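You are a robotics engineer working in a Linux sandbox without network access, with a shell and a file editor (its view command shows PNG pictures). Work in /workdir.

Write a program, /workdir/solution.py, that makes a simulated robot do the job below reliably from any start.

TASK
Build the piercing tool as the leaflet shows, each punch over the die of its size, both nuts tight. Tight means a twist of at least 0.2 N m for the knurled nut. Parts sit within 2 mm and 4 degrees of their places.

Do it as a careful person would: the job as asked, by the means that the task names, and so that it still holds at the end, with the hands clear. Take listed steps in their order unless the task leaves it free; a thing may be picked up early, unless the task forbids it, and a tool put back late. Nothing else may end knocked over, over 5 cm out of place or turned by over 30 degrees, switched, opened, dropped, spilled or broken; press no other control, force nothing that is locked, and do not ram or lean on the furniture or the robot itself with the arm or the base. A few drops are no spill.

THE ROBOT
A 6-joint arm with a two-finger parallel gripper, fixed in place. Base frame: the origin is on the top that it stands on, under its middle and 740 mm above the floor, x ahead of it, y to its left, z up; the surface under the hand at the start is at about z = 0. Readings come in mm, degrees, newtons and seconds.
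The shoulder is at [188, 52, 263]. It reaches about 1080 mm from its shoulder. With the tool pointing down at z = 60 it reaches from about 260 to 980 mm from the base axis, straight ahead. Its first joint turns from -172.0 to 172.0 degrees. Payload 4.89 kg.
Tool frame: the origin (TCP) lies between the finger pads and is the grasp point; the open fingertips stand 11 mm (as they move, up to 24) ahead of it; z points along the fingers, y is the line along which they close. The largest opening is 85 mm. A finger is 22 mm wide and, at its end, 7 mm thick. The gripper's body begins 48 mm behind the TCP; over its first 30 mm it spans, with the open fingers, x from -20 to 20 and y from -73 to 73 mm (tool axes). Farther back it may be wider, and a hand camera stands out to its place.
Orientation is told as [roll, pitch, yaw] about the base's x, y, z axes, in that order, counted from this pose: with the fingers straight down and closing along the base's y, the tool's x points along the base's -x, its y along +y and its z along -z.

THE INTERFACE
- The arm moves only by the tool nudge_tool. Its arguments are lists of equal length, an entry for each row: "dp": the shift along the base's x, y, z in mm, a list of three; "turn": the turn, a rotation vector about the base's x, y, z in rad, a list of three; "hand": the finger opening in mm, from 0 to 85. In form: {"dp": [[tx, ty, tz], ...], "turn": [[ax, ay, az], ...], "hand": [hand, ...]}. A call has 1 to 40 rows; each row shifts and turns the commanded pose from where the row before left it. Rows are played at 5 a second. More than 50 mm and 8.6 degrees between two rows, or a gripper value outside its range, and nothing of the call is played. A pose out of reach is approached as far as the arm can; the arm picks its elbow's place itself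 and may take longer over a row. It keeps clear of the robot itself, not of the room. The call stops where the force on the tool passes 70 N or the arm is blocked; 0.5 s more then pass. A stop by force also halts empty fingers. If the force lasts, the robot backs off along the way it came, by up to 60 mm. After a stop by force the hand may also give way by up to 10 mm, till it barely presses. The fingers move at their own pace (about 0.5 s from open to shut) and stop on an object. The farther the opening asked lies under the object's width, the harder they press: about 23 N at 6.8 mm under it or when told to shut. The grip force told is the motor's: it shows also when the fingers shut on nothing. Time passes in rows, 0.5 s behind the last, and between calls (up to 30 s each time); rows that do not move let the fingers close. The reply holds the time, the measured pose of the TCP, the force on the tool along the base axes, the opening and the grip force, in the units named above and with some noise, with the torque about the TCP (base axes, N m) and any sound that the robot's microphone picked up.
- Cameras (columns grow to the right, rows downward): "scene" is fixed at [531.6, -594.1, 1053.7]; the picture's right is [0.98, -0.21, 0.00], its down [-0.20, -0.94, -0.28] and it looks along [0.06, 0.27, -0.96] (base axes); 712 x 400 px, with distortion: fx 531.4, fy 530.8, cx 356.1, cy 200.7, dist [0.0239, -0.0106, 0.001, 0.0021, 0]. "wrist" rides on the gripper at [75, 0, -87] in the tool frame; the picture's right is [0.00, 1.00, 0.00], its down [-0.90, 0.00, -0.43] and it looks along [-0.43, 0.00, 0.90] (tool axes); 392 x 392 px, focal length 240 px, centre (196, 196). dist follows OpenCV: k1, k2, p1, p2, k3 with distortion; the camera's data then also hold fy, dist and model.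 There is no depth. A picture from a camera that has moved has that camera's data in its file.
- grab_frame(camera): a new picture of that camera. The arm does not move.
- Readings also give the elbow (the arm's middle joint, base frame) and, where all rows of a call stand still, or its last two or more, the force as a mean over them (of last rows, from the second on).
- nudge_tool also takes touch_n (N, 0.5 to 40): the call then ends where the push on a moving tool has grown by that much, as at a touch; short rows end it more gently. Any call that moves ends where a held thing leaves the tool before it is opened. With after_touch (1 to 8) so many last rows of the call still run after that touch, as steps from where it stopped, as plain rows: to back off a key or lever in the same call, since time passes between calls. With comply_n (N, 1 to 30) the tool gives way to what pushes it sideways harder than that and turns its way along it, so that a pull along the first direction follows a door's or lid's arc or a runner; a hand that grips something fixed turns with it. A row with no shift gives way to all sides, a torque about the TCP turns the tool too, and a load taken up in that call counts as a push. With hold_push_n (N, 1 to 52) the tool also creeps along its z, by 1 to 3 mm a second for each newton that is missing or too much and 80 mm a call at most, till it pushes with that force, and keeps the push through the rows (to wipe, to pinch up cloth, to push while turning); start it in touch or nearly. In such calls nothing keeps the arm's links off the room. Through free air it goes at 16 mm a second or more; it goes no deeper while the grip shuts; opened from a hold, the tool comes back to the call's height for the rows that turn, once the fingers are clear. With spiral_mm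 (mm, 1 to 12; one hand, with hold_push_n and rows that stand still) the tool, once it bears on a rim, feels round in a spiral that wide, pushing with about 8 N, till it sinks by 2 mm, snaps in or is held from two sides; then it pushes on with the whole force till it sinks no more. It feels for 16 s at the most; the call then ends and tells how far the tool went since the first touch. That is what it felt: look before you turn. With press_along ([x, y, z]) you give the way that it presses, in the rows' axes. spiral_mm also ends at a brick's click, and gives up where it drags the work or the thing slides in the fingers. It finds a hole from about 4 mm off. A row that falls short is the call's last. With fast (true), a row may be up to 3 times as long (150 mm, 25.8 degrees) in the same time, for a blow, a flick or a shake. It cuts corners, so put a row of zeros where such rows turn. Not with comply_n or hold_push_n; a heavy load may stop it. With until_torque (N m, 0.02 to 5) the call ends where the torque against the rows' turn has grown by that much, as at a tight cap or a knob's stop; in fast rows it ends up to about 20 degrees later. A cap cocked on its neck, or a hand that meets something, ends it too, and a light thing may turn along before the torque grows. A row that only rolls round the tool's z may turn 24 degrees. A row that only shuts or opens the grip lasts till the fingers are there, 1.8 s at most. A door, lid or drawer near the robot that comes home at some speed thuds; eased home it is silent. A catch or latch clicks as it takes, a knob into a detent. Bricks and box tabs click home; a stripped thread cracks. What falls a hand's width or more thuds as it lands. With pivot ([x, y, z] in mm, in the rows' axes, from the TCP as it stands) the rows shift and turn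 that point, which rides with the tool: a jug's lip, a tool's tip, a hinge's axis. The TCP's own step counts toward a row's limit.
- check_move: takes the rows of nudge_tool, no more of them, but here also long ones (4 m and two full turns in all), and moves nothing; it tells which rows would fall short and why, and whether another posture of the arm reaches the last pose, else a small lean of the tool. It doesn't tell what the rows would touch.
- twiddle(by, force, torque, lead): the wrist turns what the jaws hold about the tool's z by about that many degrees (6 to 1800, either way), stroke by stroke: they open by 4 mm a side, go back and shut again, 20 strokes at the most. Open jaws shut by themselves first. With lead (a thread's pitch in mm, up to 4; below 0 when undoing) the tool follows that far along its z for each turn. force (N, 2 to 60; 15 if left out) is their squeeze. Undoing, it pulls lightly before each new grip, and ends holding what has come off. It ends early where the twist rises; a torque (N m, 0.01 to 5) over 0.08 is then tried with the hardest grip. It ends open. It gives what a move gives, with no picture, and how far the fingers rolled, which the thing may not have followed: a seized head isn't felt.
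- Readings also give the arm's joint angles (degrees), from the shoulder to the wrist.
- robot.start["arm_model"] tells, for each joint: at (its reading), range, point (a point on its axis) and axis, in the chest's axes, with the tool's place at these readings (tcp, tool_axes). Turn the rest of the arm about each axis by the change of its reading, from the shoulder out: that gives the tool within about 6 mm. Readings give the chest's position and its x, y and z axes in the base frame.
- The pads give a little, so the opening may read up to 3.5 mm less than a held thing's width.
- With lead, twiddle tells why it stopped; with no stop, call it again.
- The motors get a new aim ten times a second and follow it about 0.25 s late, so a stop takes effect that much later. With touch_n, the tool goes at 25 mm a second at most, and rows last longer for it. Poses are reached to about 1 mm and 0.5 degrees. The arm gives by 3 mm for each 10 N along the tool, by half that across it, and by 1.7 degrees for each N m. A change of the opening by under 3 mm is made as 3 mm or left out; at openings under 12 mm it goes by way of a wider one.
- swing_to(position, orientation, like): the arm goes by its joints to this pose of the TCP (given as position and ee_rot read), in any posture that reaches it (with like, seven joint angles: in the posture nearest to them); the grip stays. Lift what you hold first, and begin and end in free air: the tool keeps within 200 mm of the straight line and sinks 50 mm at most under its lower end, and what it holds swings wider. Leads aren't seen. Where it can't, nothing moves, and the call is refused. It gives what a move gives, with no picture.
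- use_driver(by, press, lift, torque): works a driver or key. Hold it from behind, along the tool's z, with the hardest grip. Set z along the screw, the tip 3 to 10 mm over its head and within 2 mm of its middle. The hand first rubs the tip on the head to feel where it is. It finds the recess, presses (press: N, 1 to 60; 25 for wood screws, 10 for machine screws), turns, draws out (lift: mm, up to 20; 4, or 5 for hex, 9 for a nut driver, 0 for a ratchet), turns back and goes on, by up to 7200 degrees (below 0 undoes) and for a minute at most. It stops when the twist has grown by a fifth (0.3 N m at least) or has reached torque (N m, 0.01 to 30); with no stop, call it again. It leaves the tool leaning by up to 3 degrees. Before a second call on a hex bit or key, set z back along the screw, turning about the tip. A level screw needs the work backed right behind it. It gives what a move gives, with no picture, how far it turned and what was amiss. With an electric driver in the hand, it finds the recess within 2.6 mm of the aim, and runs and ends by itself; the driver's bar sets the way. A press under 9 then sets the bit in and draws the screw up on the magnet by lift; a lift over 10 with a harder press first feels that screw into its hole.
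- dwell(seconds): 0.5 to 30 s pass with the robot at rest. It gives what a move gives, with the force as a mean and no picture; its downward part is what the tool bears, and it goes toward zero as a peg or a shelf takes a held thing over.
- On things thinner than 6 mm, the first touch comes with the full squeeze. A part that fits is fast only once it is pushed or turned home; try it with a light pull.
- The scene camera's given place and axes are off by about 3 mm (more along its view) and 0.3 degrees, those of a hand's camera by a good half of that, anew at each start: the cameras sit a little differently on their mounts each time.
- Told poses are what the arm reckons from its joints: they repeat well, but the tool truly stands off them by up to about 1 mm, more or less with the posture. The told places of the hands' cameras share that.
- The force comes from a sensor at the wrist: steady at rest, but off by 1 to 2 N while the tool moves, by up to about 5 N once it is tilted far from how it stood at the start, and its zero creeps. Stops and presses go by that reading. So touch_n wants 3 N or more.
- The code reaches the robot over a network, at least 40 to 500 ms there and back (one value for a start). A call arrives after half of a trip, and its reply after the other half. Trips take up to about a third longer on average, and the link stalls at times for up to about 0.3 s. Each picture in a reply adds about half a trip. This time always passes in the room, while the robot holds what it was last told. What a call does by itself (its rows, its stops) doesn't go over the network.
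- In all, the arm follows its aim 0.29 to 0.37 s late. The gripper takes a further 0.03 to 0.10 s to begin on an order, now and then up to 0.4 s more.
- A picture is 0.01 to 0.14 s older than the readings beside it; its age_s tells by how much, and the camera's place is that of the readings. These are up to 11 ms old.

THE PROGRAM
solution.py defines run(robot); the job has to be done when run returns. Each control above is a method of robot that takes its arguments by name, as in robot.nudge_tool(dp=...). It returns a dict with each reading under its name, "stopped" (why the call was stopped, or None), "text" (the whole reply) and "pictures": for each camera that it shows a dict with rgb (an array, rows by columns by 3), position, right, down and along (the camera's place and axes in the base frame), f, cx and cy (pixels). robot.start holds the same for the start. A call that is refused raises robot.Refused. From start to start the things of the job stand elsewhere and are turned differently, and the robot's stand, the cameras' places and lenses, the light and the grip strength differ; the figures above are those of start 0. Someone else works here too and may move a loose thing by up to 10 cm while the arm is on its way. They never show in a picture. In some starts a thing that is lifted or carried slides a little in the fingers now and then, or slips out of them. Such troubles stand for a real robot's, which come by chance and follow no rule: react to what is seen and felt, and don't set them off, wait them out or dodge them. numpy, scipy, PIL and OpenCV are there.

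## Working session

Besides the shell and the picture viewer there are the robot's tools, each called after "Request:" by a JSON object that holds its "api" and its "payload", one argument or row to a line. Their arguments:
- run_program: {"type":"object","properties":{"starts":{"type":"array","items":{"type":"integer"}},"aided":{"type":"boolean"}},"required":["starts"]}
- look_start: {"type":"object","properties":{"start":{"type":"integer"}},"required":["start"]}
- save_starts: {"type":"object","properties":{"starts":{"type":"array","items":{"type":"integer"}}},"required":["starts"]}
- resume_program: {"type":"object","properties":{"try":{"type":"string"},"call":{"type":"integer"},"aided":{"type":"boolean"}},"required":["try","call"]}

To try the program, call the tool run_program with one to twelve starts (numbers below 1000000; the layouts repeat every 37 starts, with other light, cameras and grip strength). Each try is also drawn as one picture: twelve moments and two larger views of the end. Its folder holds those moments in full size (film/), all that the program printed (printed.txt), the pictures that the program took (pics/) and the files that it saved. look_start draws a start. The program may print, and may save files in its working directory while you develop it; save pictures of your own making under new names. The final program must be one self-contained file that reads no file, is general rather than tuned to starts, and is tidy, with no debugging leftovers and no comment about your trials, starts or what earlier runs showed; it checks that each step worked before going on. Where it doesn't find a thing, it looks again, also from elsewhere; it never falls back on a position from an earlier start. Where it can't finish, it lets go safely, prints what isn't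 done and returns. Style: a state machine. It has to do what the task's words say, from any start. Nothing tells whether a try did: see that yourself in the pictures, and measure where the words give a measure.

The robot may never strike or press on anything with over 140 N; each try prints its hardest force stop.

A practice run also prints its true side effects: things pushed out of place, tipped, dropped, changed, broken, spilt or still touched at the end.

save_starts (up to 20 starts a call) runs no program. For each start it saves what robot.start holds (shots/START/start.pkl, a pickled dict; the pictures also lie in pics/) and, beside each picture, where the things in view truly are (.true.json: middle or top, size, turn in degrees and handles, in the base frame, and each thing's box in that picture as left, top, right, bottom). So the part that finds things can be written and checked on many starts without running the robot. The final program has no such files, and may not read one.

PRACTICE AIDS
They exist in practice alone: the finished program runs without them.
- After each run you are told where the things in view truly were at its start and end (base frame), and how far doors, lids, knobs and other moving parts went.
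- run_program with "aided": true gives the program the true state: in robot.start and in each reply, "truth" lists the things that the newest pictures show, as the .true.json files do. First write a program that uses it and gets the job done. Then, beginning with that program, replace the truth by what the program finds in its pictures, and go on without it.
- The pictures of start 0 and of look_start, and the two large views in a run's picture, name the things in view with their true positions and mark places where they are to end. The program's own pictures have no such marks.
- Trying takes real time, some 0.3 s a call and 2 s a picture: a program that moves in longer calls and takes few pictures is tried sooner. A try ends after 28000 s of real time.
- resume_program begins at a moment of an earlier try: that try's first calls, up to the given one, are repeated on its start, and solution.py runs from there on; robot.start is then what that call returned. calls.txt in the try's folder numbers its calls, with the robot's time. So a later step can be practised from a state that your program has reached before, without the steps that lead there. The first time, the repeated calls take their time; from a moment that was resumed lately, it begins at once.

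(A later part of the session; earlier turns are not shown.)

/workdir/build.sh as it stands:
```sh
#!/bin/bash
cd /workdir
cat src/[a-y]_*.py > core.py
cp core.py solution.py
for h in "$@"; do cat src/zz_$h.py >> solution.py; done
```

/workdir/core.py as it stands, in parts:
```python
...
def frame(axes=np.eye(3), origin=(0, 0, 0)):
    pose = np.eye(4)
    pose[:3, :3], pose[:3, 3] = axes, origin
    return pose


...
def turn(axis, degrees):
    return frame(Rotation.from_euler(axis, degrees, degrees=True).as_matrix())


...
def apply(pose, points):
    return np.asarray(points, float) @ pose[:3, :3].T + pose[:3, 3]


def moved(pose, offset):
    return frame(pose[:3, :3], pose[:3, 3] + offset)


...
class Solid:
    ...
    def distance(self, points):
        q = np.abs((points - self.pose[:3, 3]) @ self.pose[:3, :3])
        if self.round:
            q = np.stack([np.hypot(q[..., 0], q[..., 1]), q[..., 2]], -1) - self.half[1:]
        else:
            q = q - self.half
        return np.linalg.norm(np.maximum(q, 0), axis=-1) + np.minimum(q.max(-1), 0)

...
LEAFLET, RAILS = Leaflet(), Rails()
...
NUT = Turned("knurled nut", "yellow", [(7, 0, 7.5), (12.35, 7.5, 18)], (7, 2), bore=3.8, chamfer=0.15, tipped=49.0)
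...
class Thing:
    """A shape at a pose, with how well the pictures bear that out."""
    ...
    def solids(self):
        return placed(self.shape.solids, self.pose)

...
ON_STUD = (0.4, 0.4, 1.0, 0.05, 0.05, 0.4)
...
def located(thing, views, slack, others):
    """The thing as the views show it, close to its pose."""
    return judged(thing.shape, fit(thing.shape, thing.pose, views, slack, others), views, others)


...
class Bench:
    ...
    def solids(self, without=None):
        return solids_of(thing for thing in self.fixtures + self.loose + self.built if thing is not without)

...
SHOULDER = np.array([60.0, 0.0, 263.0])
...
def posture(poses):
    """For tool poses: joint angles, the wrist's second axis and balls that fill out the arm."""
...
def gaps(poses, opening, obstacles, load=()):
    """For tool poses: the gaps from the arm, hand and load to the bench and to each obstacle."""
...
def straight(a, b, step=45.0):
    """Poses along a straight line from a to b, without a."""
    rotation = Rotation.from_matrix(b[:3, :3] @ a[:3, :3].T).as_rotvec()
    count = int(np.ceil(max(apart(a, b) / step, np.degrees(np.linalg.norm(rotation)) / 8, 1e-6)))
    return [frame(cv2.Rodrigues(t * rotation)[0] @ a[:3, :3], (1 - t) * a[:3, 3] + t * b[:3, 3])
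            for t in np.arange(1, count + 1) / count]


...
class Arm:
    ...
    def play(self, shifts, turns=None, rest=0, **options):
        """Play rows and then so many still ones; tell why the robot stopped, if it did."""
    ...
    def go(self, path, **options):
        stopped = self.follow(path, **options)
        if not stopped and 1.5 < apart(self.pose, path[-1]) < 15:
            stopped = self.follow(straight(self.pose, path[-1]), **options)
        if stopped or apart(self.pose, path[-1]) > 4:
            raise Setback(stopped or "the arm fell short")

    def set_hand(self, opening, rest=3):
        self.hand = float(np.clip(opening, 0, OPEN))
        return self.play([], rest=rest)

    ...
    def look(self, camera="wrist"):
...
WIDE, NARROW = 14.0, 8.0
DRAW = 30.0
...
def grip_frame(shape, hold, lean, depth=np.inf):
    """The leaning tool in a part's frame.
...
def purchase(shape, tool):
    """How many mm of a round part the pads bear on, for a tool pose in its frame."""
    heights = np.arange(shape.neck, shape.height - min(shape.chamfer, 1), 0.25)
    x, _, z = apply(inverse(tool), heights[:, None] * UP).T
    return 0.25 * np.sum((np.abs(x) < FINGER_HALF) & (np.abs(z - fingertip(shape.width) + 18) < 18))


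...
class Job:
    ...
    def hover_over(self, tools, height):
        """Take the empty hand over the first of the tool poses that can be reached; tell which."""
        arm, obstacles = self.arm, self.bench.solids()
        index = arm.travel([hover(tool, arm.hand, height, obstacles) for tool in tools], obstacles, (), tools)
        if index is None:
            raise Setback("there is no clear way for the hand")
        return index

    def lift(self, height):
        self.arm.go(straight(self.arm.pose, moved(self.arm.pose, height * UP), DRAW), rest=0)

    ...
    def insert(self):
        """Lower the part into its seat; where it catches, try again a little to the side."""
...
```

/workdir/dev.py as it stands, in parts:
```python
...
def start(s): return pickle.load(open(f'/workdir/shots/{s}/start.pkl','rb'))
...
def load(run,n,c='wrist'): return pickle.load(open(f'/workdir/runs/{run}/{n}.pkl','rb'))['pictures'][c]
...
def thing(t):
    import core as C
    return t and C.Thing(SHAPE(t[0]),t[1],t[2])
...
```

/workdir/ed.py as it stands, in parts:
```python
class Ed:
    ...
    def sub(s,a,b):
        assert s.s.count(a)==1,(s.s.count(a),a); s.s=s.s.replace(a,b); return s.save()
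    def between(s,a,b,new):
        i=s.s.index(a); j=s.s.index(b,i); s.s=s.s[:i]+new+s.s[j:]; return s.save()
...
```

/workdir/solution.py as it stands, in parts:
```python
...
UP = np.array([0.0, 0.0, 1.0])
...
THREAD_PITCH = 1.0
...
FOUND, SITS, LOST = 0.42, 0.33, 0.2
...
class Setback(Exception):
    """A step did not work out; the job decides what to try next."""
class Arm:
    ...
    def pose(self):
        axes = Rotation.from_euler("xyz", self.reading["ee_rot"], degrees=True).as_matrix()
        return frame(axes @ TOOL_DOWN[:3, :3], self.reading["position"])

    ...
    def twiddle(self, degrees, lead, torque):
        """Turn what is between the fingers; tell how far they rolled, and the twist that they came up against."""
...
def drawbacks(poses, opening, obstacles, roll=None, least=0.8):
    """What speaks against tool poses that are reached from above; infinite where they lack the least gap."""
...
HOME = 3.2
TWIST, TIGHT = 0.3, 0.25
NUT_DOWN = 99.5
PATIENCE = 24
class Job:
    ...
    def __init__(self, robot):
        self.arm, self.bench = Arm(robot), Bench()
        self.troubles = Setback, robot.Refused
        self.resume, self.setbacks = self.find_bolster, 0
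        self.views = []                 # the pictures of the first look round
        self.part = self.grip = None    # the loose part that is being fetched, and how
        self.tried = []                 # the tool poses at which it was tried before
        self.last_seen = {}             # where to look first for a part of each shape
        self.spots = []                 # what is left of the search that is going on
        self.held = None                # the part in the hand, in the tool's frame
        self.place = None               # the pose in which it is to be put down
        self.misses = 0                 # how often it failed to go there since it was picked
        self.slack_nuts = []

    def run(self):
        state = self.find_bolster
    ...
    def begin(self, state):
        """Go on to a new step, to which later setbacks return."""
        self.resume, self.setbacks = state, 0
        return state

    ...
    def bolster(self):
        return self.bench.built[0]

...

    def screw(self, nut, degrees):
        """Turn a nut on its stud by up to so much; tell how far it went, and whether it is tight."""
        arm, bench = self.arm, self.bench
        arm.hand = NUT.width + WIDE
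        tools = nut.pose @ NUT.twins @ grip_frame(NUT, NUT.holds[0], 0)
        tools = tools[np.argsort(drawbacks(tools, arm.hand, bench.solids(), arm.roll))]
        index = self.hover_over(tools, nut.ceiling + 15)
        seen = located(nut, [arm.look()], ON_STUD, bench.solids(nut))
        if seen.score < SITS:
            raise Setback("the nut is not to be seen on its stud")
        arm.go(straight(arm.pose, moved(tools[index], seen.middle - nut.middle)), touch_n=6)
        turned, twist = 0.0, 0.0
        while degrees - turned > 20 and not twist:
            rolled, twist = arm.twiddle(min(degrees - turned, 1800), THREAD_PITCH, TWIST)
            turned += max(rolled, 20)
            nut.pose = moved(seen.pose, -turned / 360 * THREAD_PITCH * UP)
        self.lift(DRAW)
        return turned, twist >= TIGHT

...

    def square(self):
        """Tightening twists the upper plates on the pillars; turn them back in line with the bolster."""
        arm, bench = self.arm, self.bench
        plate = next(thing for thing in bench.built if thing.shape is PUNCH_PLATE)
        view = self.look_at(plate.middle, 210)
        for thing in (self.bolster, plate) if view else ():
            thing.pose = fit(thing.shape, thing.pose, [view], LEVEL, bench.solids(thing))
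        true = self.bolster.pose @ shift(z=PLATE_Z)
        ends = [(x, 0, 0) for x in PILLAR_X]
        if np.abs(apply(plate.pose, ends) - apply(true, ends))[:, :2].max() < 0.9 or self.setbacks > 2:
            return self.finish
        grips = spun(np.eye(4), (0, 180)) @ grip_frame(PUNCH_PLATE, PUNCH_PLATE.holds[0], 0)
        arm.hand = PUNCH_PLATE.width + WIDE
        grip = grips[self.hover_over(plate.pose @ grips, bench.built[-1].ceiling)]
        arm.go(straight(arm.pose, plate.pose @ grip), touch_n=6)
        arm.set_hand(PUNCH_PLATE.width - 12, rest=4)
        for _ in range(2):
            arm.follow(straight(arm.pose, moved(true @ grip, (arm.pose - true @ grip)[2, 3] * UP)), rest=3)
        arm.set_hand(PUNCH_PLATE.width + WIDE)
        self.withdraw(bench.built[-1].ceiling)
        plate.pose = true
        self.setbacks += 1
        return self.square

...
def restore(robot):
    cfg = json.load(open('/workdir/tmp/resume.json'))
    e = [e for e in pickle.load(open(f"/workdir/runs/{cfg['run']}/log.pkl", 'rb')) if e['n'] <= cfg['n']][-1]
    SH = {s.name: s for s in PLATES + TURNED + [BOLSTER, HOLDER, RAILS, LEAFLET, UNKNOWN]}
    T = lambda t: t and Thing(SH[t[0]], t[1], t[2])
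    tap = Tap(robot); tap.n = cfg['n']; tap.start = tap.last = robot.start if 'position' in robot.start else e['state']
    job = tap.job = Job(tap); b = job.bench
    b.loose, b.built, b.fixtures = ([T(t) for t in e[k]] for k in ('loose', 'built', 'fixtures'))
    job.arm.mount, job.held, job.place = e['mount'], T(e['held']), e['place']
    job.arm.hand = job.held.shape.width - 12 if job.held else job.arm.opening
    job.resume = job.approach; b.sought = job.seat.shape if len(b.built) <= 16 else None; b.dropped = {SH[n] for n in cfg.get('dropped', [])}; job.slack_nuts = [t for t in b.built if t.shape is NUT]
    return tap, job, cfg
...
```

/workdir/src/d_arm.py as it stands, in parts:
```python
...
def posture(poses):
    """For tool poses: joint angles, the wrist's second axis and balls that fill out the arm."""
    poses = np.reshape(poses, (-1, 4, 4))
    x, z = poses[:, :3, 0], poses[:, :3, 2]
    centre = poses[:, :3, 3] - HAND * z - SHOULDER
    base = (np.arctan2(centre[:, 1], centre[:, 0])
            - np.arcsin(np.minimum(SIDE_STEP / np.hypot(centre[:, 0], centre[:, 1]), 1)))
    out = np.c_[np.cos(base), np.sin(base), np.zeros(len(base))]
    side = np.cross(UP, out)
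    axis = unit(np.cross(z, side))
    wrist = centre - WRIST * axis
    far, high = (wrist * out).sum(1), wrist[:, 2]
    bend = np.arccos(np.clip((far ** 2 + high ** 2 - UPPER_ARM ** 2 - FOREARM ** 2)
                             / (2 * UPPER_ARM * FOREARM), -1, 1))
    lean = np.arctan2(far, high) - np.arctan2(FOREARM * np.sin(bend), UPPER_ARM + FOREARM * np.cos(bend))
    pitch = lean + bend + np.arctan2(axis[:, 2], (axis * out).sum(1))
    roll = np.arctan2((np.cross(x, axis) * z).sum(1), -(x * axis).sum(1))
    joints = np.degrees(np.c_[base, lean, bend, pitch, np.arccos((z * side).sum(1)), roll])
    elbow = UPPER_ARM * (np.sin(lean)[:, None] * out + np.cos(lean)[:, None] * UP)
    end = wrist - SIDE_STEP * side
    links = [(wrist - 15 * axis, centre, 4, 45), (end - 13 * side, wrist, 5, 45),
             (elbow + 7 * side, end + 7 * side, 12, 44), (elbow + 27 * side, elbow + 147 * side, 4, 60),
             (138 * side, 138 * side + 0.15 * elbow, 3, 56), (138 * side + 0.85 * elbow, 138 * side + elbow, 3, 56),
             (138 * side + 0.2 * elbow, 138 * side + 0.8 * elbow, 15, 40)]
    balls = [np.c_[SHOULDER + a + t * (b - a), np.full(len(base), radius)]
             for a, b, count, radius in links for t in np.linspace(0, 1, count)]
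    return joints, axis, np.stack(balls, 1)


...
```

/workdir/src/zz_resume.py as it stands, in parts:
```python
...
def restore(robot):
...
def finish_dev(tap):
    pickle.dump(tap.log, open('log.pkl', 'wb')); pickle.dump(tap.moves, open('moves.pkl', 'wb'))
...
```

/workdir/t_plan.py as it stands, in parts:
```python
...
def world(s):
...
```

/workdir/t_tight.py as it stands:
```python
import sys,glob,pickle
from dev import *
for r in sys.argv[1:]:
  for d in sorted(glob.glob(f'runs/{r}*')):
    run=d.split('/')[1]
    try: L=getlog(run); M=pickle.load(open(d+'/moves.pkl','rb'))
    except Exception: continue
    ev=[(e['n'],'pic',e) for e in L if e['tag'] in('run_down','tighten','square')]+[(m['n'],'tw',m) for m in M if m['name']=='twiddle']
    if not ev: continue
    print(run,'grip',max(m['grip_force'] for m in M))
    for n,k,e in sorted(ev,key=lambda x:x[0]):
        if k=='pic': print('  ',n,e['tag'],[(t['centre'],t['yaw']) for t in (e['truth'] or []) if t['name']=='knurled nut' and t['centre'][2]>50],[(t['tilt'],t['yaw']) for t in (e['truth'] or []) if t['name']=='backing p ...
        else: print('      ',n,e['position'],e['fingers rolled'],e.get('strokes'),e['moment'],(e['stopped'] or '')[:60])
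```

```bash
cd /workdir; cat > src/zz_probe.py <<'E'

def run(robot):
    tap, job, cfg = restore(robot)
    arm, bench = job.arm, job.bench
    nuts = [t for t in bench.built if t.shape is NUT][::-1]
    for nut in nuts + nuts[:1]:
        arm.hand = NUT.width + WIDE
        tools = nut.pose @ NUT.twins @ grip_frame(NUT, NUT.holds[0], 0)
        tools = tools[np.argsort(np.abs(posture(tools)[0][:, 5] + 90))]
        index = job.hover_over(tools, nut.ceiling + 15)
        seen = located(nut, [arm.look()], ON_STUD, bench.solids(nut))
        arm.go(straight(arm.pose, moved(tools[index], seen.middle - nut.middle)), touch_n=6)
        for stroke in range(3):
            arm.play([], rest=2); m0 = np.array(arm.reading['moment'])
            arm.set_hand(0, rest=4)
            out = [arm.reading['grip_force'], round(arm.reading['moment'][2] - m0[2], 2)]
            for k in range(9):
                arm.play([[0, 0, -20 / 360]], [[0, 0, -np.radians(20)]])
                out.append(round(float(arm.reading['moment'][2] - m0[2]), 2))
            arm.set_hand(NUT.width + 10)
            arm.play([[0, 0, 0]] * 9, [[0, 0, np.radians(20)]] * 9, rest=1)
            arm.look()
            print(out, arm.roll, [(t['centre'], t['yaw']) for t in tap.log[-1]['truth'] if t['name'] == 'knurled nut'])
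        job.lift(DRAW)
    job.setbacks = 0
    s = job.square
    while s and s.__name__ == 'square':
        s = s()
    finish_dev(tap)
E
./build.sh dev resume probe
```

```text
(no output)
```

Request:
{"api": "resume_program", "payload": {
  "try": "018_start4",
  "call": 440,
  "aided": true
}}

```text
start 4: the program ran to its end; ended at 1177 s after 155 calls; force stops 0; side effects: none; picture: runs/020_start4/film.png
truly, at the start (base frame, mm): guide pillar middle [650.0, -240.0, 48.0], turned 0.0 degrees; guide pillar middle [695.0, -240.0, 48.0], turned 0.0 degrees; small die bush middle [705.0, -520.0, 9.0], turned 32.0 degrees; medium die bush middle [649.0, -352.0, 9.0], turned 179.0 degrees; large die bush middle [714.0, -466.0, 9.0], turned 46.0 degrees; die plate middle [170.0, -298.0, 15.0], turned 0.0 degrees; stripper plate middle [170.0, -446.0, 15.0], turned 0.0 degrees; die spring middle [579.0, -169.0, 15.0], turned 174.0 degrees; die spring middle [635.0, -309.0, 15.0], turned -116.0 degrees; punch plate middle [371.0, -195.0, 19.0], turned 173.0 degrees; small punch middle [785.0, -240.0, 31.0], turned 0.0 degrees; medium punch middle [731.0, -162.0, 27.0], turned -26.0 degrees; large punch middle [908.0, -304.0, 27.0], turned 97.0 degrees; backing plate middle [170.0, -372.0, 15.0], turned 0.0 degrees; knurled nut middle [623.0, -410.0, 9.0], turned 134.0 degrees; knurled nut middle [568.0, -237.0, 9.0], turned -21.0 degrees
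truly, at the end (base frame, mm): guide pillar middle [522.0, -330.0, 48.0], turned -31.0 degrees; guide pillar middle [378.0, -329.0, 48.0], turned -34.0 degrees; die plate middle [450.0, -330.0, 27.0], turned 0.0 degrees; stripper plate middle [450.0, -330.0, 36.0], turned -1.0 degrees; punch plate middle [450.0, -329.0, 90.0], turned 0.0 degrees; backing plate middle [450.0, -329.0, 94.0], turned 0.0 degrees; knurled nut middle [496.0, -330.0, 108.0], turned 91.0 degrees; knurled nut middle [404.0, -329.0, 108.0], turned -112.0 degrees; tool bolster middle [450.0, -330.0, 11.0], turned 0.0 degrees; piercing tool leaflet middle [542.0, -20.0, 133.0], turned 0.0 degrees
[25.3, np.float64(0.01), 0.05, 0.0, 0.03, 0.04, 0.04, 0.04, 0.03, 0.03, 0.04] -95.6 [([495.0, -330.0, 108.0], -151.0), ([403.0, -330.0, 109.0], -154.0)]
[25.7, np.float64(-0.01), 0.01, 0.04, -0.01, 0.05, 0.12, 0.24, 0.04, 0.14, 0.16] -95.5 [([496.0, -330.0, 108.0], 92.0), ([404.0, -328.0, 109.0], -156.0)]
[25.8, np.float64(0.04), 0.08, 0.19, 0.2, 0.09, 0.16, 0.16, 0.07, 0.17, 0.07] -95.6 [([496.0, -331.0, 108.0], 88.0), ([404.0, -328.0, 109.0], -156.0)]
[25.6, np.float64(0.02), 0.04, 0.06, 0.05, 0.08, 0.06, 0.02, 0.05, 0.08, 0.1] -88.9 [([495.0, -331.0, 108.0], 90.0), ([403.0, -329.0, 108.0], 24.0)]
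[25.6, np.float64(0.01), 0.11, 0.14, 0.16, 0.2, 0.11, 0.2, 0.27, 0.22, 0.12] -89.0 [([495.0, -331.0, 108.0], 90.0), ([403.0, -329.0, 108.0], -107.0)]
[25.7, np.float64(0.0), 0.15, 0.28, 0.03, 0.18, 0.34, 0.05, 0.19, 0.28, 0.11] -88.8 [([495.0, -331.0, 108.0], 89.0), ([403.0, -328.0, 108.0], -113.0)]
[26.1, np.float64(0.05), 0.14, 0.2, 0.14, 0.11, 0.2, 0.16, 0.12, 0.23, 0.14] -96.0 [([495.0, -331.0, 108.0], 89.0), ([403.0, -328.0, 108.0], -113.0)]
[25.9, np.float64(-0.02), 0.13, 0.25, 0.18, 0.13, 0.23, 0.18, 0.13, 0.23, 0.16] -95.9 [([495.0, -331.0, 108.0], 89.0), ([403.0, -328.0, 108.0], -113.0)]
[26.5, np.float64(0.0), 0.06, 0.19, 0.13, 0.1, 0.18, 0.12, 0.04, 0.17, 0.16] -95.8 [([495.0, -331.0, 108.0], 89.0), ([403.0, -328.0, 108.0], -113.0)]
```

```bash
cd /workdir; grep -h "^real" runs/018_*/trace.txt; python3 - <<'E'
from ed import Ed
e=Ed('f_job')
e.between('''    def screw(self, nut, degrees):''','''    def square(self):''','''    def screw(self, nut, degrees, torque):
        """Turn a nut on its stud by up to so much; tell the twist that it came up against, if any."""
        arm, bench = self.arm, self.bench
        arm.hand = NUT.width + WIDE
        tools = nut.pose @ NUT.twins @ grip_frame(NUT, NUT.holds[0], 0)
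        tools = tools[np.argsort(drawbacks(tools, arm.hand, bench.solids(), arm.roll))]
        index = self.hover_over(tools, nut.ceiling + 15)
        seen = located(nut, [arm.look()], ON_STUD, bench.solids(nut))
        if seen.score < SITS:
            raise Setback("the nut is not to be seen on its stud")
        arm.go(straight(arm.pose, moved(tools[index], seen.middle - nut.middle)), touch_n=6)
        turned, twist, play = 0.0, 0.0, max(seen.pose[2, 3] - self.bolster.pose[2, 3] - NUT_HOME, 0)
        while degrees - turned > 20 and not twist:
            rolled, twist = arm.twiddle(min(degrees - turned, 1800), THREAD_PITCH, torque)
            turned += max(rolled, 20)
            nut.pose = moved(seen.pose, -min(turned / 360 * THREAD_PITCH, play) * UP)
        self.lift(DRAW)
        return twist

    def run_down(self):
        """Screw the nut nearly home; tightened alone, it would tip the backing plate."""
        nut = self.bench.built[-1]
        self.screw(nut, (nut.pose[2, 3] - self.bolster.pose[2, 3] - NUT_HOME - 0.7) / THREAD_PITCH * 360, TWISTS[0])
        self.slack_nuts = [thing for thing in self.bench.built if thing.shape is NUT] * 2
        return self.next_part

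    def tighten(self):
        """Tighten the nuts by turns, twice each; where the fingers slip, ask for a twist that they can show."""
        nut = self.slack_nuts[-1]
        twist = self.screw(nut, 720, TWISTS[min(self.setbacks, len(TWISTS) - 1)])
        if twist < TWISTS[-1] or nut.pose[2, 3] - self.bolster.pose[2, 3] > NUT_HOME + 2:
            raise Setback("the nut is not tight yet")
        self.slack_nuts.pop()
        return self.begin(self.tighten if self.slack_nuts else self.square)

''')
e.sub('TWIST, TIGHT = 0.3, 0.25\nNUT_DOWN = 99.5','TWISTS = (0.3, 0.26, 0.23)\nNUT_HOME = 98.8')
e.sub('''        self.slack_nuts = []

''','''        self.slack_nuts = []            # the nuts that are still to be tightened, the next one last

''')
r=Ed('zz_resume')
r.sub("job.resume = job.approach;","job.resume = job.approach if len(b.built) <= 16 else job.tighten;")
r.sub("job.slack_nuts = [t for t in b.built if t.shape is NUT]","job.slack_nuts = [t for t in b.built if t.shape is NUT] * 2")
E
cat ed.py; ./build.sh dev resume; grep -c "def square" solution.py
```

```text
real 1022 cpu 103 sim 855.6
real 1955 cpu 67 sim 1097.4
real 791 cpu 51 sim 553.3
real 2108 cpu 52 sim 1144.1
real 1778 cpu 48 sim 883.4
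real 3285 cpu 59 sim 1556.1
real 1794 cpu 48 sim 886.4
real 377 cpu 36 sim 303.9
real 1836 cpu 46 sim 897.0
real 2147 cpu 54 sim 1095.4
class Ed:
    def __init__(s,f): s.f='/workdir/src/'+f+'.py'; s.s=open(s.f).read()
    def sub(s,a,b):
        assert s.s.count(a)==1,(s.s.count(a),a); s.s=s.s.replace(a,b); return s.save()
    def between(s,a,b,new):
        i=s.s.index(a); j=s.s.index(b,i); s.s=s.s[:i]+new+s.s[j:]; return s.save()
    def save(s): open(s.f,'w').write(s.s); return s
1
```

Request:
{"api": "resume_program", "payload": {
  "try": "018_start4",
  "call": 440,
  "aided": true
}}

```text
start 4: the program ran to its end; ended at 1271 s after 56 calls; force stops 0; side effects: none; picture: runs/021_start4/film.png
truly, at the start (base frame, mm): guide pillar middle [650.0, -240.0, 48.0], turned 0.0 degrees; guide pillar middle [695.0, -240.0, 48.0], turned 0.0 degrees; small die bush middle [705.0, -520.0, 9.0], turned 32.0 degrees; medium die bush middle [649.0, -352.0, 9.0], turned 179.0 degrees; large die bush middle [714.0, -466.0, 9.0], turned 46.0 degrees; die plate middle [170.0, -298.0, 15.0], turned 0.0 degrees; stripper plate middle [170.0, -446.0, 15.0], turned 0.0 degrees; die spring middle [579.0, -169.0, 15.0], turned 174.0 degrees; die spring middle [635.0, -309.0, 15.0], turned -116.0 degrees; punch plate middle [371.0, -195.0, 19.0], turned 173.0 degrees; small punch middle [785.0, -240.0, 31.0], turned 0.0 degrees; medium punch middle [731.0, -162.0, 27.0], turned -26.0 degrees; large punch middle [908.0, -304.0, 27.0], turned 97.0 degrees; backing plate middle [170.0, -372.0, 15.0], turned 0.0 degrees; knurled nut middle [623.0, -410.0, 9.0], turned 134.0 degrees; knurled nut middle [568.0, -237.0, 9.0], turned -21.0 degrees
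truly, at the end (base frame, mm): guide pillar middle [522.0, -330.0, 48.0], turned -32.0 degrees; guide pillar middle [378.0, -329.0, 48.0], turned -34.0 degrees; die plate middle [450.0, -330.0, 27.0], turned 0.0 degrees; stripper plate middle [450.0, -330.0, 36.0], turned -1.0 degrees; punch plate middle [450.0, -330.0, 90.0], turned 0.0 degrees; backing plate middle [451.0, -330.0, 94.0], turned 0.0 degrees; knurled nut middle [496.0, -330.0, 108.0], turned 88.0 degrees; knurled nut middle [404.0, -330.0, 108.0], turned -101.0 degrees; tool bolster middle [450.0, -330.0, 11.0], turned 0.0 degrees; piercing tool leaflet middle [542.0, -20.0, 133.0], turned 0.0 degrees
tighten: the nut is not tight yet
tighten: the nut is not tight yet
The piercing tool is built and both nuts are tight.
```

```bash
cd /workdir; python3 t_tight.py 021; grep -n "square" runs/021_start4/trace.txt | cut -c1-400
```

```text
021_start4 grip 26.1
   443 tighten [([496.0, -330.0, 109.0], 29.0), ([404.0, -330.0, 109.0], -154.0)] [(0, 0.0)]
       445 [496.6, -331.0, 129.1] 487.0 7 [0.0, -0.03, -0.02] 
       446 [495.9, -330.8, 128.4] 233.0 4 [-0.06, -0.15, -0.03] 
   452 tighten [([496.0, -331.0, 108.0], 86.0), ([404.0, -328.0, 109.0], -156.0)] [(1, -2.0)]
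       454 [495.6, -329.0, 130.8] 1.0 2 [0.01, -0.16, -0.03] the twist at the wrist rose to the torque asked for
   458 tighten [([495.0, -331.0, 108.0], 86.0), ([403.0, -328.0, 109.0], -156.0)] [(1, -2.0)]
       460 [403.8, -328.1, 128.4] 260.0 4 [-0.05, -0.1, -0.04] it turns too hard, or the strokes slip, at about 0.28 N m
   464 tighten [([495.0, -331.0, 108.0], 87.0), ([403.0, -328.0, 108.0], -88.0)] [(0, -2.0)]
       466 [495.9, -331.3, 129.3] 720.0 6 [0.08, -0.1, -0.04] 
   472 tighten [([496.0, -332.0, 108.0], 87.0), ([404.0, -328.0, 108.0], -88.0)] [(0, -2.0)]
       474 [496.6, -331.7, 131.1] 47.0 2 [0.05, -0.12, -0.05] the twist at the wrist rose to the torque asked for
   478 tighten [([496.0, -331.0, 108.0], 87.0), ([404.0, -328.0, 108.0], -88.0)] [(0, -2.0)]
       480 [403.9, -327.4, 130.3] 18.0 2 [-0.04, -0.09, -0.05] the twist at the wrist rose to the torque asked for
   484 square [([495.0, -331.0, 108.0], 87.0), ([403.0, -328.0, 108.0], -103.0)] [(0, -2.0)]
   495 square [([496.0, -330.0, 108.0], 88.0), ([404.0, -330.0, 108.0], -101.0)] [(0, 0.0)]
23:  square #481-492 ([('guide p', [522.0, -331.0, 48.0], -32.0), ('guide p', [378.0, -329.0, 48.0], -34.0), ('punch p', [449.0, -330.0, 90.0], -2.0)], [(array([ 450.3, -329.8]), np.float64(-0.4)), (array([ 450.4, -329.8]), np.float64(-0.4))])
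24:  square #492-495 ([('guide p', [522.0, -330.0, 48.0], -32.0), ('guide p', [378.0, -329.0, 48.0], -34.0), ('punch p', [450.0, -330.0, 90.0], 0.0)], [(array([ 450.8, -329.5]), np.float64(-0.3)), (array([ 450.7, -329.5]), np.float64(-0.6))])
```

```bash
cd /workdir; ./build.sh dev; time python3 t_plan.py 2>&1 | cut -c1-260
```

```text
0 0 0 7/L20 2 2 2 1 0 0 3 2 2 2 1 0 0 t4
1 0 0 2 2 8/L20 5/L10 1 0 0 1 2 2 4/L10 2 0 0 t5
2 0 1 2 2 2 2 3 0 0 1 5 2 2 1 0 0 t3
3 0 1 2 2 2 1 3 0 0 2/L10 5 4 2 1 0 0 t3
4 0 0 2 2 2 4 1 0 0 1 2 2 2 1 0 0 t3
5 0 0 2 2 [NONE large die bush [ 970. -479.    0.]] 4/L20 11/L38 0 3/L20 1 2 [NONE medium punch [1030. -383.    0.]] 2 1 0 4/L20 t5
6 0 0 2 7/L20 2 2 1 0 6/L38 3 2 2 4/L10 1 0 0 t4
7 0 0 2 7/L20 5/L10 5 1 0 0 1 2 2 2 1 0 0 t4
8 0 0 2 2 2 2 1 0 5/L20 3 2 4/L10 2 1 0 0 t4
9 0 0 5/L10 2 7/L20 2 1 0 4/L10 3 2 2 2 1 0 0 t3
10 0 0 2 5 2 4 1 0 0 3 2 7/L38 2 1 0 4/L20 t4
11 0 0 2 7/L20 3 2 1 0 0 3 2 2 3 1 0 3/L20 t4
12 0 1 2 2 2 1 3 0 4/L20 2/L10 5 8/L45 2 1 0 1 t5
14 0 0 7/L10 2 2 4 1 0 3/L10 1 2 2 2 1 0 4/L30 t4
15 0 0 2 2 2 2 1 0 0 3 2 2 4/L10 1 0 7/L38 t4
16 0 0 2 [NONE medium die bush [1062. -221.    0.]] 5/L10 4 1 0 2/L10 3 2 2 2 1 0 4 t3
17 0 0 2 3 2 3/L10 4/L20 0 2/L10 1 2 2 2 1 0 0 t3
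18 0 0 2 2 2 4 1 0 0 0 2 2 2 1 0 0 t4
19 0 0 2 2 2 2 1 0 0 3 2 2 2 1 0 3/L10 t3
20 0 0 2 2 2 2 1 0 3/L10 0 2 2 4/L10 1 0 0 t3
21 0 0 2 2 2 2 1 0 5/L30 2 2 2 2 1 0 2/L10 t4
22 0 0 2 2 2 3 1 0 2/L10 1 2 2 2 1 3/L20 4/L20 t3
23 0 0 2 13/L38 2 4 1 0 0 2 2 2 2 1 0 0 t4
24 0 0 2 11/L30 2 4 1 0 3/L10 2 2 2 2 1 0 0 t4
25 0 0 2 5/L10 2 3 1 0 5/L30 4/L10 2 2 2 1 0 0 t4
26 0 0 2 2 2 3 1 0 3/L10 1 2 2 2 1 0 0 t3
27 0 0 2 2 2 2 1 0 0 3 2 2 6/L20 1 0 0 t3
28 0 0 6/L10 2 5/L10 2 1 0 2/L10 3 2 4/L10 2 1 0 0 t4
29 0 0 2 3 2 2 1 0 0 4 2 2 2 1 0 0 t3
30 0 1 2 2 2 1 3 0 3 0 5 2 2 0 0 0 t3
31 0 0 2 2 2 4 1 0 2/L10 4 2 2 2 1 0 4/L20 t3
32 0 1 2 2 2 1 3 0 8/L45[hover -8] 0 5 2 2 1 0 3 t5
33 0 0 8/L30 2 2 2 1 0 3/L10 3 2 2 2 1 0 4/L20 t4
34 0 0 3 2 3 2 1 0 2/L10 3 2 3 2 1 0 0 t3
35 0 1 5/L10 5 8/L10 1 3 0 0 1 5 2 2 1 0 0 t5
36 1 2 2 2 4 1 0 0 0 1 7/L10 5 2 1 0 3 t4
50 2 3 8/L38 3 11/L45 1 0 0 0 0 8/L38 4 2 0 2 2 t5
real	2m23.185s
user	2m23.214s
sys	0m0.075s
```

```bash
cd /workdir; cat > tmp/v7.py <<'E'
import sys; sys.path.insert(0,'/workdir')
from t_plan import *
for s,name in ((5,'large die bush'),(5,'medium punch'),(16,'medium die bush')):
    b,B=world(s); p=[t for t in b.loose if t.shape.name==name][0]
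    L=[t for t in b.fixtures if t.shape is LEAFLET][0]
    print(s,name,p.pose[:3,3],'bolster',B[:3,3],'leaflet',L.pose[:3,3],np.degrees(np.arctan2(L.pose[1,0],L.pose[0,0])),'top',apply(L.pose@LEAFLET.board,[(-210,297,0),(210,297,0)]))
    obs=b.solids(p)
    # free search over tool directions
    best_=[]
    for az in range(0,360,10):
        for lean in range(0,81,5):
            for roll in (0,180):
                tool=p.pose@turn('z',az-np.degrees(np.arctan2(p.pose[1,0],p.pose[0,0])))@grip_frame(p.shape,p.shape.holds[0],lean*(1 if roll==0 else -1))
                t=gaps(tool,p.shape.width+8,obs)[0]
                if np.isfinite(t).all():
                    a=gaps(tool,p.shape.width+8,L.solids)[0]
                    best_.append((t.min(),az,lean,roll,a[0],t[-1],posture(tool)[0][0],tool[:3,2]))
    best_.sort(key=lambda x:-x[4])
    for x in best_[:6]: print('  ',*[np.round(v,1) for v in x])
    best_.sort(key=lambda x:-x[0])
    for x in best_[:4]: print('  *',*[np.round(v,1) for v in x])
E
python3 tmp/v7.py; python3 -c "
import pickle
m=pickle.load(open('shots/5/start.pkl','rb'))['arm_model']; print(m)"
```

```text
5 large die bush [ 970. -479.    0.] bolster [ 550. -330.    0.] leaflet [ 460.4 -110.6    0. ] 8.363924873028068 top [[231.6   2.3 263.3]
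 [647.1  63.3 263.3]]
   -16.3 330 45 180 -16.3 9.8 [-36.4  82.2  36.  163.1  85.5  -4.5] [ 0.6 -0.4 -0.7]
   -16.4 330 40 180 -16.4 9.8 [-36.3  82.2  32.5 154.6  86.   -4.8] [ 0.6 -0.3 -0.8]
   -18.1 340 40 180 -18.1 9.8 [-38.1  82.1  32.5 153.2  78.5 -14.1] [ 0.6 -0.2 -0.8]
   -18.1 160 40 0 -18.1 9.8 [-38.1  82.1  32.5 153.2  78.5 165.9] [ 0.6 -0.2 -0.8]
   -18.3 340 45 180 -18.3 9.8 [-38.5  82.1  36.1 161.6  77.  -13.3] [ 0.7 -0.2 -0.7]
   -18.3 160 45 0 -18.3 9.8 [-38.5  82.1  36.1 161.6  77.  166.7] [ 0.7 -0.2 -0.7]
  * -16.3 330 45 180 -16.3 9.8 [-36.4  82.2  36.  163.1  85.5  -4.5] [ 0.6 -0.4 -0.7]
  * -16.4 330 40 180 -16.4 9.8 [-36.3  82.2  32.5 154.6  86.   -4.8] [ 0.6 -0.3 -0.8]
  * -18.1 340 40 180 -18.1 9.8 [-38.1  82.1  32.5 153.2  78.5 -14.1] [ 0.6 -0.2 -0.8]
  * -18.1 160 40 0 -18.1 9.8 [-38.1  82.1  32.5 153.2  78.5 165.9] [ 0.6 -0.2 -0.8]
5 medium punch [1030. -383.    0.] bolster [ 550. -330.    0.] leaflet [ 460.4 -110.6    0. ] 8.363924873028068 top [[231.6   2.3 263.3]
 [647.1  63.3 263.3]]
   -10.4 340 45 180 -10.4 40.0 [-30.8  81.5  31.7 157.7  82.4  -7.7] [ 0.7 -0.2 -0.7]
   -11.1 330 45 180 -11.1 40.0 [-28.7  82.3  30.2 157.4  90.9   0.9] [ 0.6 -0.4 -0.7]
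   -11.7 340 50 180 -11.7 40.0 [-31.   81.9  34.6 165.9  81.6  -7.1] [ 0.7 -0.3 -0.6]
   -12.2 340 40 180 -12.2 40.0 [-30.6  82.2  27.  148.7  83.2  -8.2] [ 0.6 -0.2 -0.8]
   -12.3 330 50 180 -12.3 40.0 [-28.7  82.6  33.  165.6  91.    0.8] [ 0.7 -0.4 -0.6]
   -12.6 170 45 0 -12.6 40.0 [-32.8  81.8  30.7 155.2  74.1 163.4] [ 0.7 -0.1 -0.7]
  * -10.4 340 45 180 -10.4 40.0 [-30.8  81.5  31.7 157.7  82.4  -7.7] [ 0.7 -0.2 -0.7]
  * -11.1 330 45 180 -11.1 40.0 [-28.7  82.3  30.2 157.4  90.9   0.9] [ 0.6 -0.4 -0.7]
  * -11.7 340 50 180 -11.7 40.0 [-31.   81.9  34.6 165.9  81.6  -7.1] [ 0.7 -0.3 -0.6]
  * -12.2 340 40 180 -12.2 40.0 [-30.6  82.2  27.  148.7  83.2  -8.2] [ 0.6 -0.2 -0.8]
16 medium die bush [1062. -221.    0.] bolster [ 550. -330.    0.] leaflet [ 540.8 -117.9   -0. ] -2.207116579337105 top [[336.5  35.  263.2]
 [756.2  18.8 263.3]]
   -3.5 350 40 180 -3.5 9.8 [-21.8  81.5  33.9 154.8  82.4  -9.1] [ 0.6 -0.1 -0.8]
   -3.5 170 40 0 -3.5 9.8 [-21.8  81.5  33.9 154.8  82.4 170.9] [ 0.6 -0.1 -0.8]
   -3.7 350 45 180 -3.7 9.7 [-22.1  81.6  37.4 163.3  81.5  -8.6] [ 0.7 -0.1 -0.7]
   -4.3 340 40 180 -4.3 9.8 [-19.9  82.1  32.8 154.9  90.    0.1] [ 0.6 -0.2 -0.8]
   -4.5 340 45 180 -4.5 9.7 [-19.9  82.1  36.2 163.3  90.    0. ] [ 0.7 -0.2 -0.7]
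   -5.2 0 40 180 -5.2 9.8 [-23.7  81.8  32.9 152.3  75.  -18.6] [ 0.6  0.  -0.8]
  * -3.5 350 40 180 -3.5 9.8 [-21.8  81.5  33.9 154.8  82.4  -9.1] [ 0.6 -0.1 -0.8]
  * -3.5 170 40 0 -3.5 9.8 [-21.8  81.5  33.9 154.8  82.4 170.9] [ 0.6 -0.1 -0.8]
  * -3.7 350 45 180 -3.7 9.7 [-22.1  81.6  37.4 163.3  81.5  -8.6] [ 0.7 -0.1 -0.7]
  * -4.3 340 40 180 -4.3 9.8 [-19.9  82.1  32.8 154.9  90.    0.1] [ 0.6 -0.2 -0.8]
{'at': [-1.26, 37.95, 0.0, 82.76, 120.73, 89.86, -1.21], 'range': [[-170.0, 170.0], [-95.0, 112.0], [0.0, 0.0], [2.0, 164.0], [-66.0, 273.0], [-170.0, 170.0], [-175.0, 175.0]], 'point': [[60.0, 0.0, 0.0], [63.0, 138.0, 0.0], [63.0, 138.0, 0.0], [321.4, 1.3, 335.2], [658.4, -6.1, 135.0], [661.2, 120.9, 135.0], [761.2, 118.9, 35.1]], 'axis': [[0.0, 0.0, 1.0], [0.0219, 0.9998, 0.0], [0.0, 0.0, 0.0], [0.0219, 0.9998, 0.0], [-0.0219, -0.9998, 0.0], [-0.9998, 0.0219, -0.0005], [0.0006, 0.0024, -1.0]], 'slides': [False, False, False, False, False, False, False], 'tcp': [761.3, 119.2, -107.0], 'tool_axes': [[-1.0, 0.0008, -0.0006], [0.0008, 1.0, 0.0024], [0.0006, 0.0024, -1.0]]}
```

View /workdir/shots/5/pics/000_scene.png

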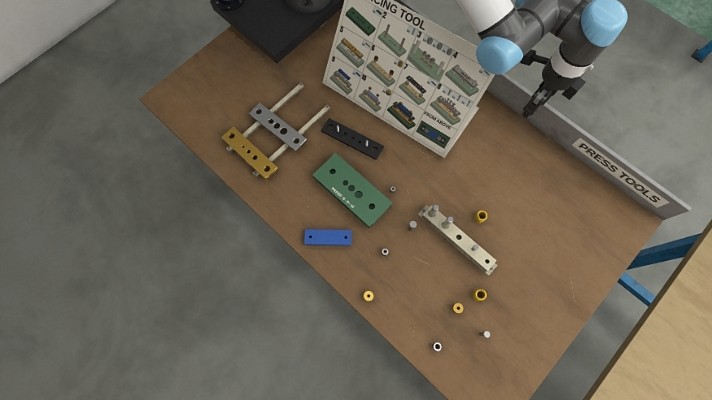

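```bash
cd /workdir; cat > tmp/v7.py <<'E'
import sys; sys.path.insert(0,'/workdir')
from t_plan import *
for s,name in ((5,'large die bush'),(5,'medium punch'),(16,'medium die bush')):
    b,B=world(s); p=[t for t in b.loose if t.shape.name==name][0]
    L=[t for t in b.fixtures if t.shape is LEAFLET][0]
    obs=b.solids(p); print(s,name)
    for depth in (np.inf,p.shape.radius-1.3,5,3,1.5):
      best_=[]
      for az in range(320,371,5):
        for lean in range(30,66,5):
          for hold in np.arange(1.5,p.shape.height,2):
                g=grip_frame(p.shape,hold,-lean,depth)
                pu=purchase(p.shape,g)
                if pu<min(3.1,2*depth-0.6): continue
                tool=p.pose@turn('z',az-np.degrees(np.arctan2(p.pose[1,0],p.pose[0,0])))@g
                t=gaps(tool,p.shape.width+8,L.solids)[0]
                if np.isfinite(t).all(): best_.append((t[0],az,lean,hold,pu,t[-1],posture(tool)[0][0]))
      best_.sort(key=lambda x:-x[0])
      for x in best_[:2]: print('  ',depth,*[np.round(v,1) for v in x])
E
python3 tmp/v7.py; grep -n "78\|blocked" runs/013_start5/printed.txt | head -20 | cut -c1-250
```

```text
5 large die bush
   inf -15.8 330 40 11.5 3.5 11.8 [-36.3  82.   32.6 154.5  86.   -4.8]
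   inf -15.8 330 45 11.5 4.5 11.8 [-36.4  82.   36.2 163.   85.5  -4.5]
   8.7 -13.5 330 40 5.5 3.8 5.8 [-36.3  81.1  35.5 156.5  86.   -4.8]
   8.7 -14.0 330 40 3.5 5.8 3.8 [-36.3  81.4  35.4 156.6  86.   -4.8]
   5 -12.6 330 40 1.5 4.8 1.8 [-36.3  80.8  36.9 157.6  85.9  -4.9]
   5 -13.1 325 40 1.5 4.8 1.8 [-35.3  81.2  36.1 157.3  89.8  -0.2]
   3 -12.9 330 35 1.5 4.0 1.9 [-36.2  81.   33.2 149.1  86.4  -5.1]
   3 -13.7 325 35 1.5 4.0 1.9 [-35.3  81.4  32.5 148.8  89.8  -0.2]
   1.5 -12.1 330 35 1.5 3.0 1.9 [-36.2  80.6  34.  149.4  86.4  -5.1]
   1.5 -12.6 325 35 1.5 3.0 1.9 [-35.3  81.   33.2 149.2  89.8  -0.2]
5 medium punch
   inf -8.8 335 45 47.5 4.8 40.0 [-29.8  81.5  31.4 157.8  86.6  -3.4]
   inf -9.5 340 45 47.5 4.8 40.0 [-30.8  81.2  31.9 157.6  82.4  -7.7]
   6.2 -4.7 335 45 39.5 3.5 39.7 [-29.8  80.2  35.6 160.6  86.6  -3.4]
   6.2 -5.2 330 45 39.5 3.5 39.7 [-28.7  80.7  34.5 160.2  90.9   0.9]
   5 -4.6 335 45 37.5 4.2 37.7 [-29.8  80.1  36.  161.   86.6  -3.4]
   5 -5.0 330 45 37.5 4.2 37.7 [-28.7  80.6  34.9 160.6  90.9   0.9]
   3 -3.7 335 40 37.5 3.2 37.7 [-29.7  79.9  33.  152.9  87.   -3.6]
   3 -3.9 335 45 35.5 4.2 35.7 [-29.8  79.9  36.8 161.6  86.6  -3.4]
   1.5 -2.9 335 45 35.5 2.8 35.7 [-29.8  79.6  37.4 162.   86.6  -3.4]
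   1.5 -3.1 330 45 35.5 2.8 35.7 [-28.7  80.1  36.4 161.5  90.9   0.9]
16 medium die bush
   inf -2.6 350 40 11.5 3.5 11.8 [-21.8  81.3  34.1 154.8  82.4  -9.1]
   inf -2.8 350 45 11.5 4.8 11.7 [-22.1  81.3  37.5 163.2  81.5  -8.6]
   7.2 1.3 350 40 3.5 4.5 3.8 [-22.   80.4  37.4 157.2  82.3  -9.2]
   7.2 1.0 345 40 3.5 4.5 3.8 [-21.   80.6  37.1 157.5  86.2  -4.6]
   5 2.3 350 40 1.5 4.8 1.8 [-22.   80.2  38.2 157.8  82.3  -9.2]
   5 2.0 345 40 1.5 4.8 1.8 [-21.   80.3  37.9 158.1  86.2  -4.6]
   3 1.7 350 35 1.5 4.0 1.8 [-21.8  80.3  34.6 149.3  83.3  -9.7]
   3 1.5 345 35 1.5 4.0 1.8 [-20.9  80.5  34.3 149.7  86.6  -4.8]
   1.5 3.1 350 35 1.5 3.0 1.8 [-21.8  80.   35.3 149.7  83.3  -9.7]
   1.5 2.9 345 35 1.5 3.0 1.8 [-20.9  80.1  35.  150.   86.6  -4.8]
11:at [ 962.9 -474.8   79. ] [-35.4, 78.3, 0.0, 35.4, 155.5, 89.6, -0.6] None [ 2.2  0.5 -0.4] gap [-19.] leaflet [ 463.3 -105.1    0. ] 0.5
12:want [ 962.7 -473.9   49.9] stopped in row 1: the arm was blocked (upper arm on something outside); the commanded pose is now the measured one
13:at [ 963.8 -476.3   68.7] [-35.3, 79.6, 0.0, 34.3, 156.0, 90.0, -0.1] stopped in row 1: the arm was blocked (upper arm on something outside); the commanded pose is now the measured one [ 2.2  0.8 -0.3] gap [-22.2] leaflet [ 462.6 -105.5    0. ] 0.
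14:want [ 962.7 -473.9   34.9] stopped in row 1: the arm was blocked (upper arm on something outside); the commanded pose is now the measured one
15:at [ 964.5 -477.2   69.7] [-35.4, 79.7, 0.0, 34.1, 156.3, 89.9, 0.0] stopped in row 1: the arm was blocked (upper arm on something outside); the commanded pose is now the measured one [ 2.7  0.9 -1.4] gap [-22.6] leaflet [ 462.6 -107.     0. ] 0.5
```

```bash
cd /workdir; ls runs/013_start5; head -16 runs/013_start5/printed.txt | cut -c1-200; cat > tmp/v8.py <<'E'
import sys; sys.path.insert(0,'/workdir')
from t_plan import *
b,B=world(5); L=[t for t in b.fixtures if t.shape is LEAFLET][0]
def tube(q1,q2,L):
    out=np.array([np.cos(np.radians(q1)),np.sin(np.radians(q1)),0]); side=np.cross(UP,out)
    e=np.sin(np.radians(q2))*out+np.cos(np.radians(q2))*UP
    P=SHOULDER+138*side+np.linspace(0,425,400)[:,None]*e
    d=L.solids[0].distance(P); return d.min(),d.argmin()*425/399
for q in ((-35.4,78.3),(-35.3,79.6),(-36.3,80.8),(-29.8,80.1)):
    print(q,tube(*q,L),tube(*q,Thing(LEAFLET,frame(L.pose[:3,:3],(463,-106,0)))))
b,B=world(16); L=[t for t in b.fixtures if t.shape is LEAFLET][0]
print(tube(-22,80.4,L),tube(-21.8,81.3,L))
E
python3 tmp/v8.py
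```

```text
calls.txt
film
film.png
pics
printed.txt
solution.py
-29.430425031015027 [[-35.3  82.5  33.3 157.8  89.8  -0.2]]
[20.8]
H [ 856.2 -418.8   93.7] [-36.7, 59.9, 0.0, 73.5, 175.2, 88.5, -1.2] None [ 2.6  0.6 -0.7] gap [20.3] leaflet [ 462.8 -105.8    0. ] 0.52
want [ 891.9 -436.7   74.9] None
at [ 891.9 -435.6   74.6] [-36.0, 66.2, 0.0, 63.0, 171.3, 89.6, -0.8] None [ 2.1  0.4 -0.5] gap [10.4] leaflet [ 463.8 -107.3    0. ] 0.5
want [ 918.4 -450.6   74.9] None
at [ 918.2 -450.6   75.1] [-35.7, 70.0, 0.0, 54.3, 166.4, 89.7, -0.6] None [1.9 0.6 0.1] gap [1.5] leaflet [ 463.7 -107.2    0. ] 0.49
want [ 940.6 -462.3   74.9] None
at [ 940.5 -462.2   74.6] [-35.6, 73.8, 0.0, 45.9, 161.8, 89.5, -0.2] None [ 2.5  0.1 -0.6] gap [-8.1] leaflet [ 463.7 -107.2    0. ] 0.49
want [ 962.7 -473.9   74.9] None
at [ 962.9 -474.8   79. ] [-35.4, 78.3, 0.0, 35.4, 155.5, 89.6, -0.6] None [ 2.2  0.5 -0.4] gap [-19.] leaflet [ 463.3 -105.1    0. ] 0.5
want [ 962.7 -473.9   49.9] stopped in row 1: the arm was blocked (upper arm on something outside); the commanded pose is now the measured one
at [ 963.8 -476.3   68.7] [-35.3, 79.6, 0.0, 34.3, 156.0, 90.0, -0.1] stopped in row 1: the arm was blocked (upper arm on something outside); the commanded pose is now the measured one [ 2.2  0.8 -0.3
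want [ 962.7 -473.9   34.9] stopped in row 1: the arm was blocked (upper arm on something outside); the commanded pose is now the measured one
at [ 964.5 -477.2   69.7] [-35.4, 79.7, 0.0, 34.1, 156.3, 89.9, 0.0] stopped in row 1: the arm was blocked (upper arm on something outside); the commanded pose is now the measured one [ 2.7  0.9 -1.4]
back [ 857.  -418.1   94.8] [-36.5, 59.9, 0.0, 73.4, 175.3, 89.0, -0.9] None [ 1.8  0.3 -0.9] gap [20.7] leaflet [ 463.4 -107.9    0. ] 0.52
(-35.4, 78.3) (np.float64(34.851975668753575), np.float64(166.1654135338346)) (np.float64(33.669982509034185), np.float64(160.83959899749374))
(-35.3, 79.6) (np.float64(31.232033493290388), np.float64(168.29573934837092)) (np.float64(30.17113990707862), np.float64(162.9699248120301))
(-36.3, 80.8) (np.float64(26.885048257072153), np.float64(165.1002506265664)) (np.float64(25.957555669118264), np.float64(159.77443609022558))
(-29.8, 80.1) (np.float64(35.418345793583875), np.float64(200.25062656641603)) (np.float64(34.29642572745589), np.float64(193.859649122807))
(np.float64(40.39071647187421), np.float64(239.66165413533835)) (np.float64(36.74928646532941), np.float64(240.7268170426065))
```

```bash
cd /workdir; sed -i 's/138 \* side + 0.8 \* elbow, 15, 40)/138 * side + 0.8 * elbow, 15, 38)/' src/d_arm.py; ./build.sh dev; python3 t_plan.py 16 5; cat t_slips.py; python3 t_slips.py 018 | cut -c1-260; python3 t_slips.py 015 | cut -c1-260; python3 t_slips.py 014 | cut -c1-260
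```

```text
16 0 0 2 37/L38[STAGE medium die bush] 5/L10 4 1 0 2/L10 3 2 2 2 1 0 3 t4
5 0 0 2 2 [NONE large die bush [ 970. -479.    0.]] 4/L20 11/L38 0 3/L20 1 2 [NONE medium punch [1030. -383.    0.]] 2 1 0 4/L20 t5
from dev import *; import core as C, sys
np.set_printoptions(precision=0,suppress=True,linewidth=200)
for pat in sys.argv[1:]:
  for d in sorted(glob.glob(f'runs/{pat}*')):
    if not os.path.exists(d+'/moves.pkl'): continue
    M=pickle.load(open(d+'/moves.pkl','rb')); L=getlog(d[5:])
    for k,m in enumerate(M):
        if m['stopped'] and 'left the tool' in m['stopped']:
            g=[x for x in M[:k] if x['tag']=='pick' and not np.any(x['args'].get('dp',[1]))][-1]
            e=[e for e in L if e['n']<m['n']][-1]; name=e['part'][0]
            after=[t for x in L if x['n']>m['n'] and x['truth'] for t in x['truth'] if t['name']==name and np.hypot(*(np.array(t['centre'])-m['position'])[:2])<200][:2]
            print(d[5:],m['n'],m['tag'],name,f"dt {m['clock']-g['clock']:.1f}",'moved',np.array(m['position'])-g['position'],'->',[(np.array(t['centre'])-[*m['position'][:2],0],t['tilt']) for t in after[:1]])
018_start0 223 aim die spring dt 3.9 moved [  16. -191.  111.] -> [(array([-145.,    1.,   56.]), 0)]
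018_start1 317 pick knurled nut dt 1.5 moved [ 0. -0. 30.] -> [(array([-84., -61.,   9.]), 0)]
018_start10 199 pick die spring dt 1.4 moved [ 1.  0. 30.] -> [(array([-1.,  0., 15.]), 0)]
018_start2 213 pick die spring dt 1.7 moved [-0. -1. 30.] -> [(array([ 83., -62.,  56.]), 0)]
018_start4 93 aim guide pillar dt 2.4 moved [-0.  0. 32.] -> [(array([-1., -0., 48.]), 0)]
018_start4 108 aim guide pillar dt 2.2 moved [-1.  0. 30.] -> [(array([ 0.,  0., 48.]), 0)]
018_start4 225 aim stripper plate dt 4.2 moved [280.  56. 101.] -> [(array([-53., -26.,   5.]), 0)]
018_start4 334 pick large punch dt 1.4 moved [-0.  0. 30.] -> [(array([-1.,  2., 27.]), 0)]
015_start0 244 aim medium punch dt 2.2 moved [ 0.  0. 35.] -> [(array([ 6., 27.,  6.]), 86)]
015_start4 227 aim small punch dt 2.6 moved [-0.  0. 34.] -> [(array([ 0.,  0., 31.]), 0)]
015_start6 153 aim die plate dt 3.1 moved [ 53. -30. 106.] -> [(array([-56.,  27.,  15.]), 0)]
015_start6 307 aim knurled nut dt 2.9 moved [-8.  5. 93.] -> [(array([38., 23.,  9.]), 180)]
```

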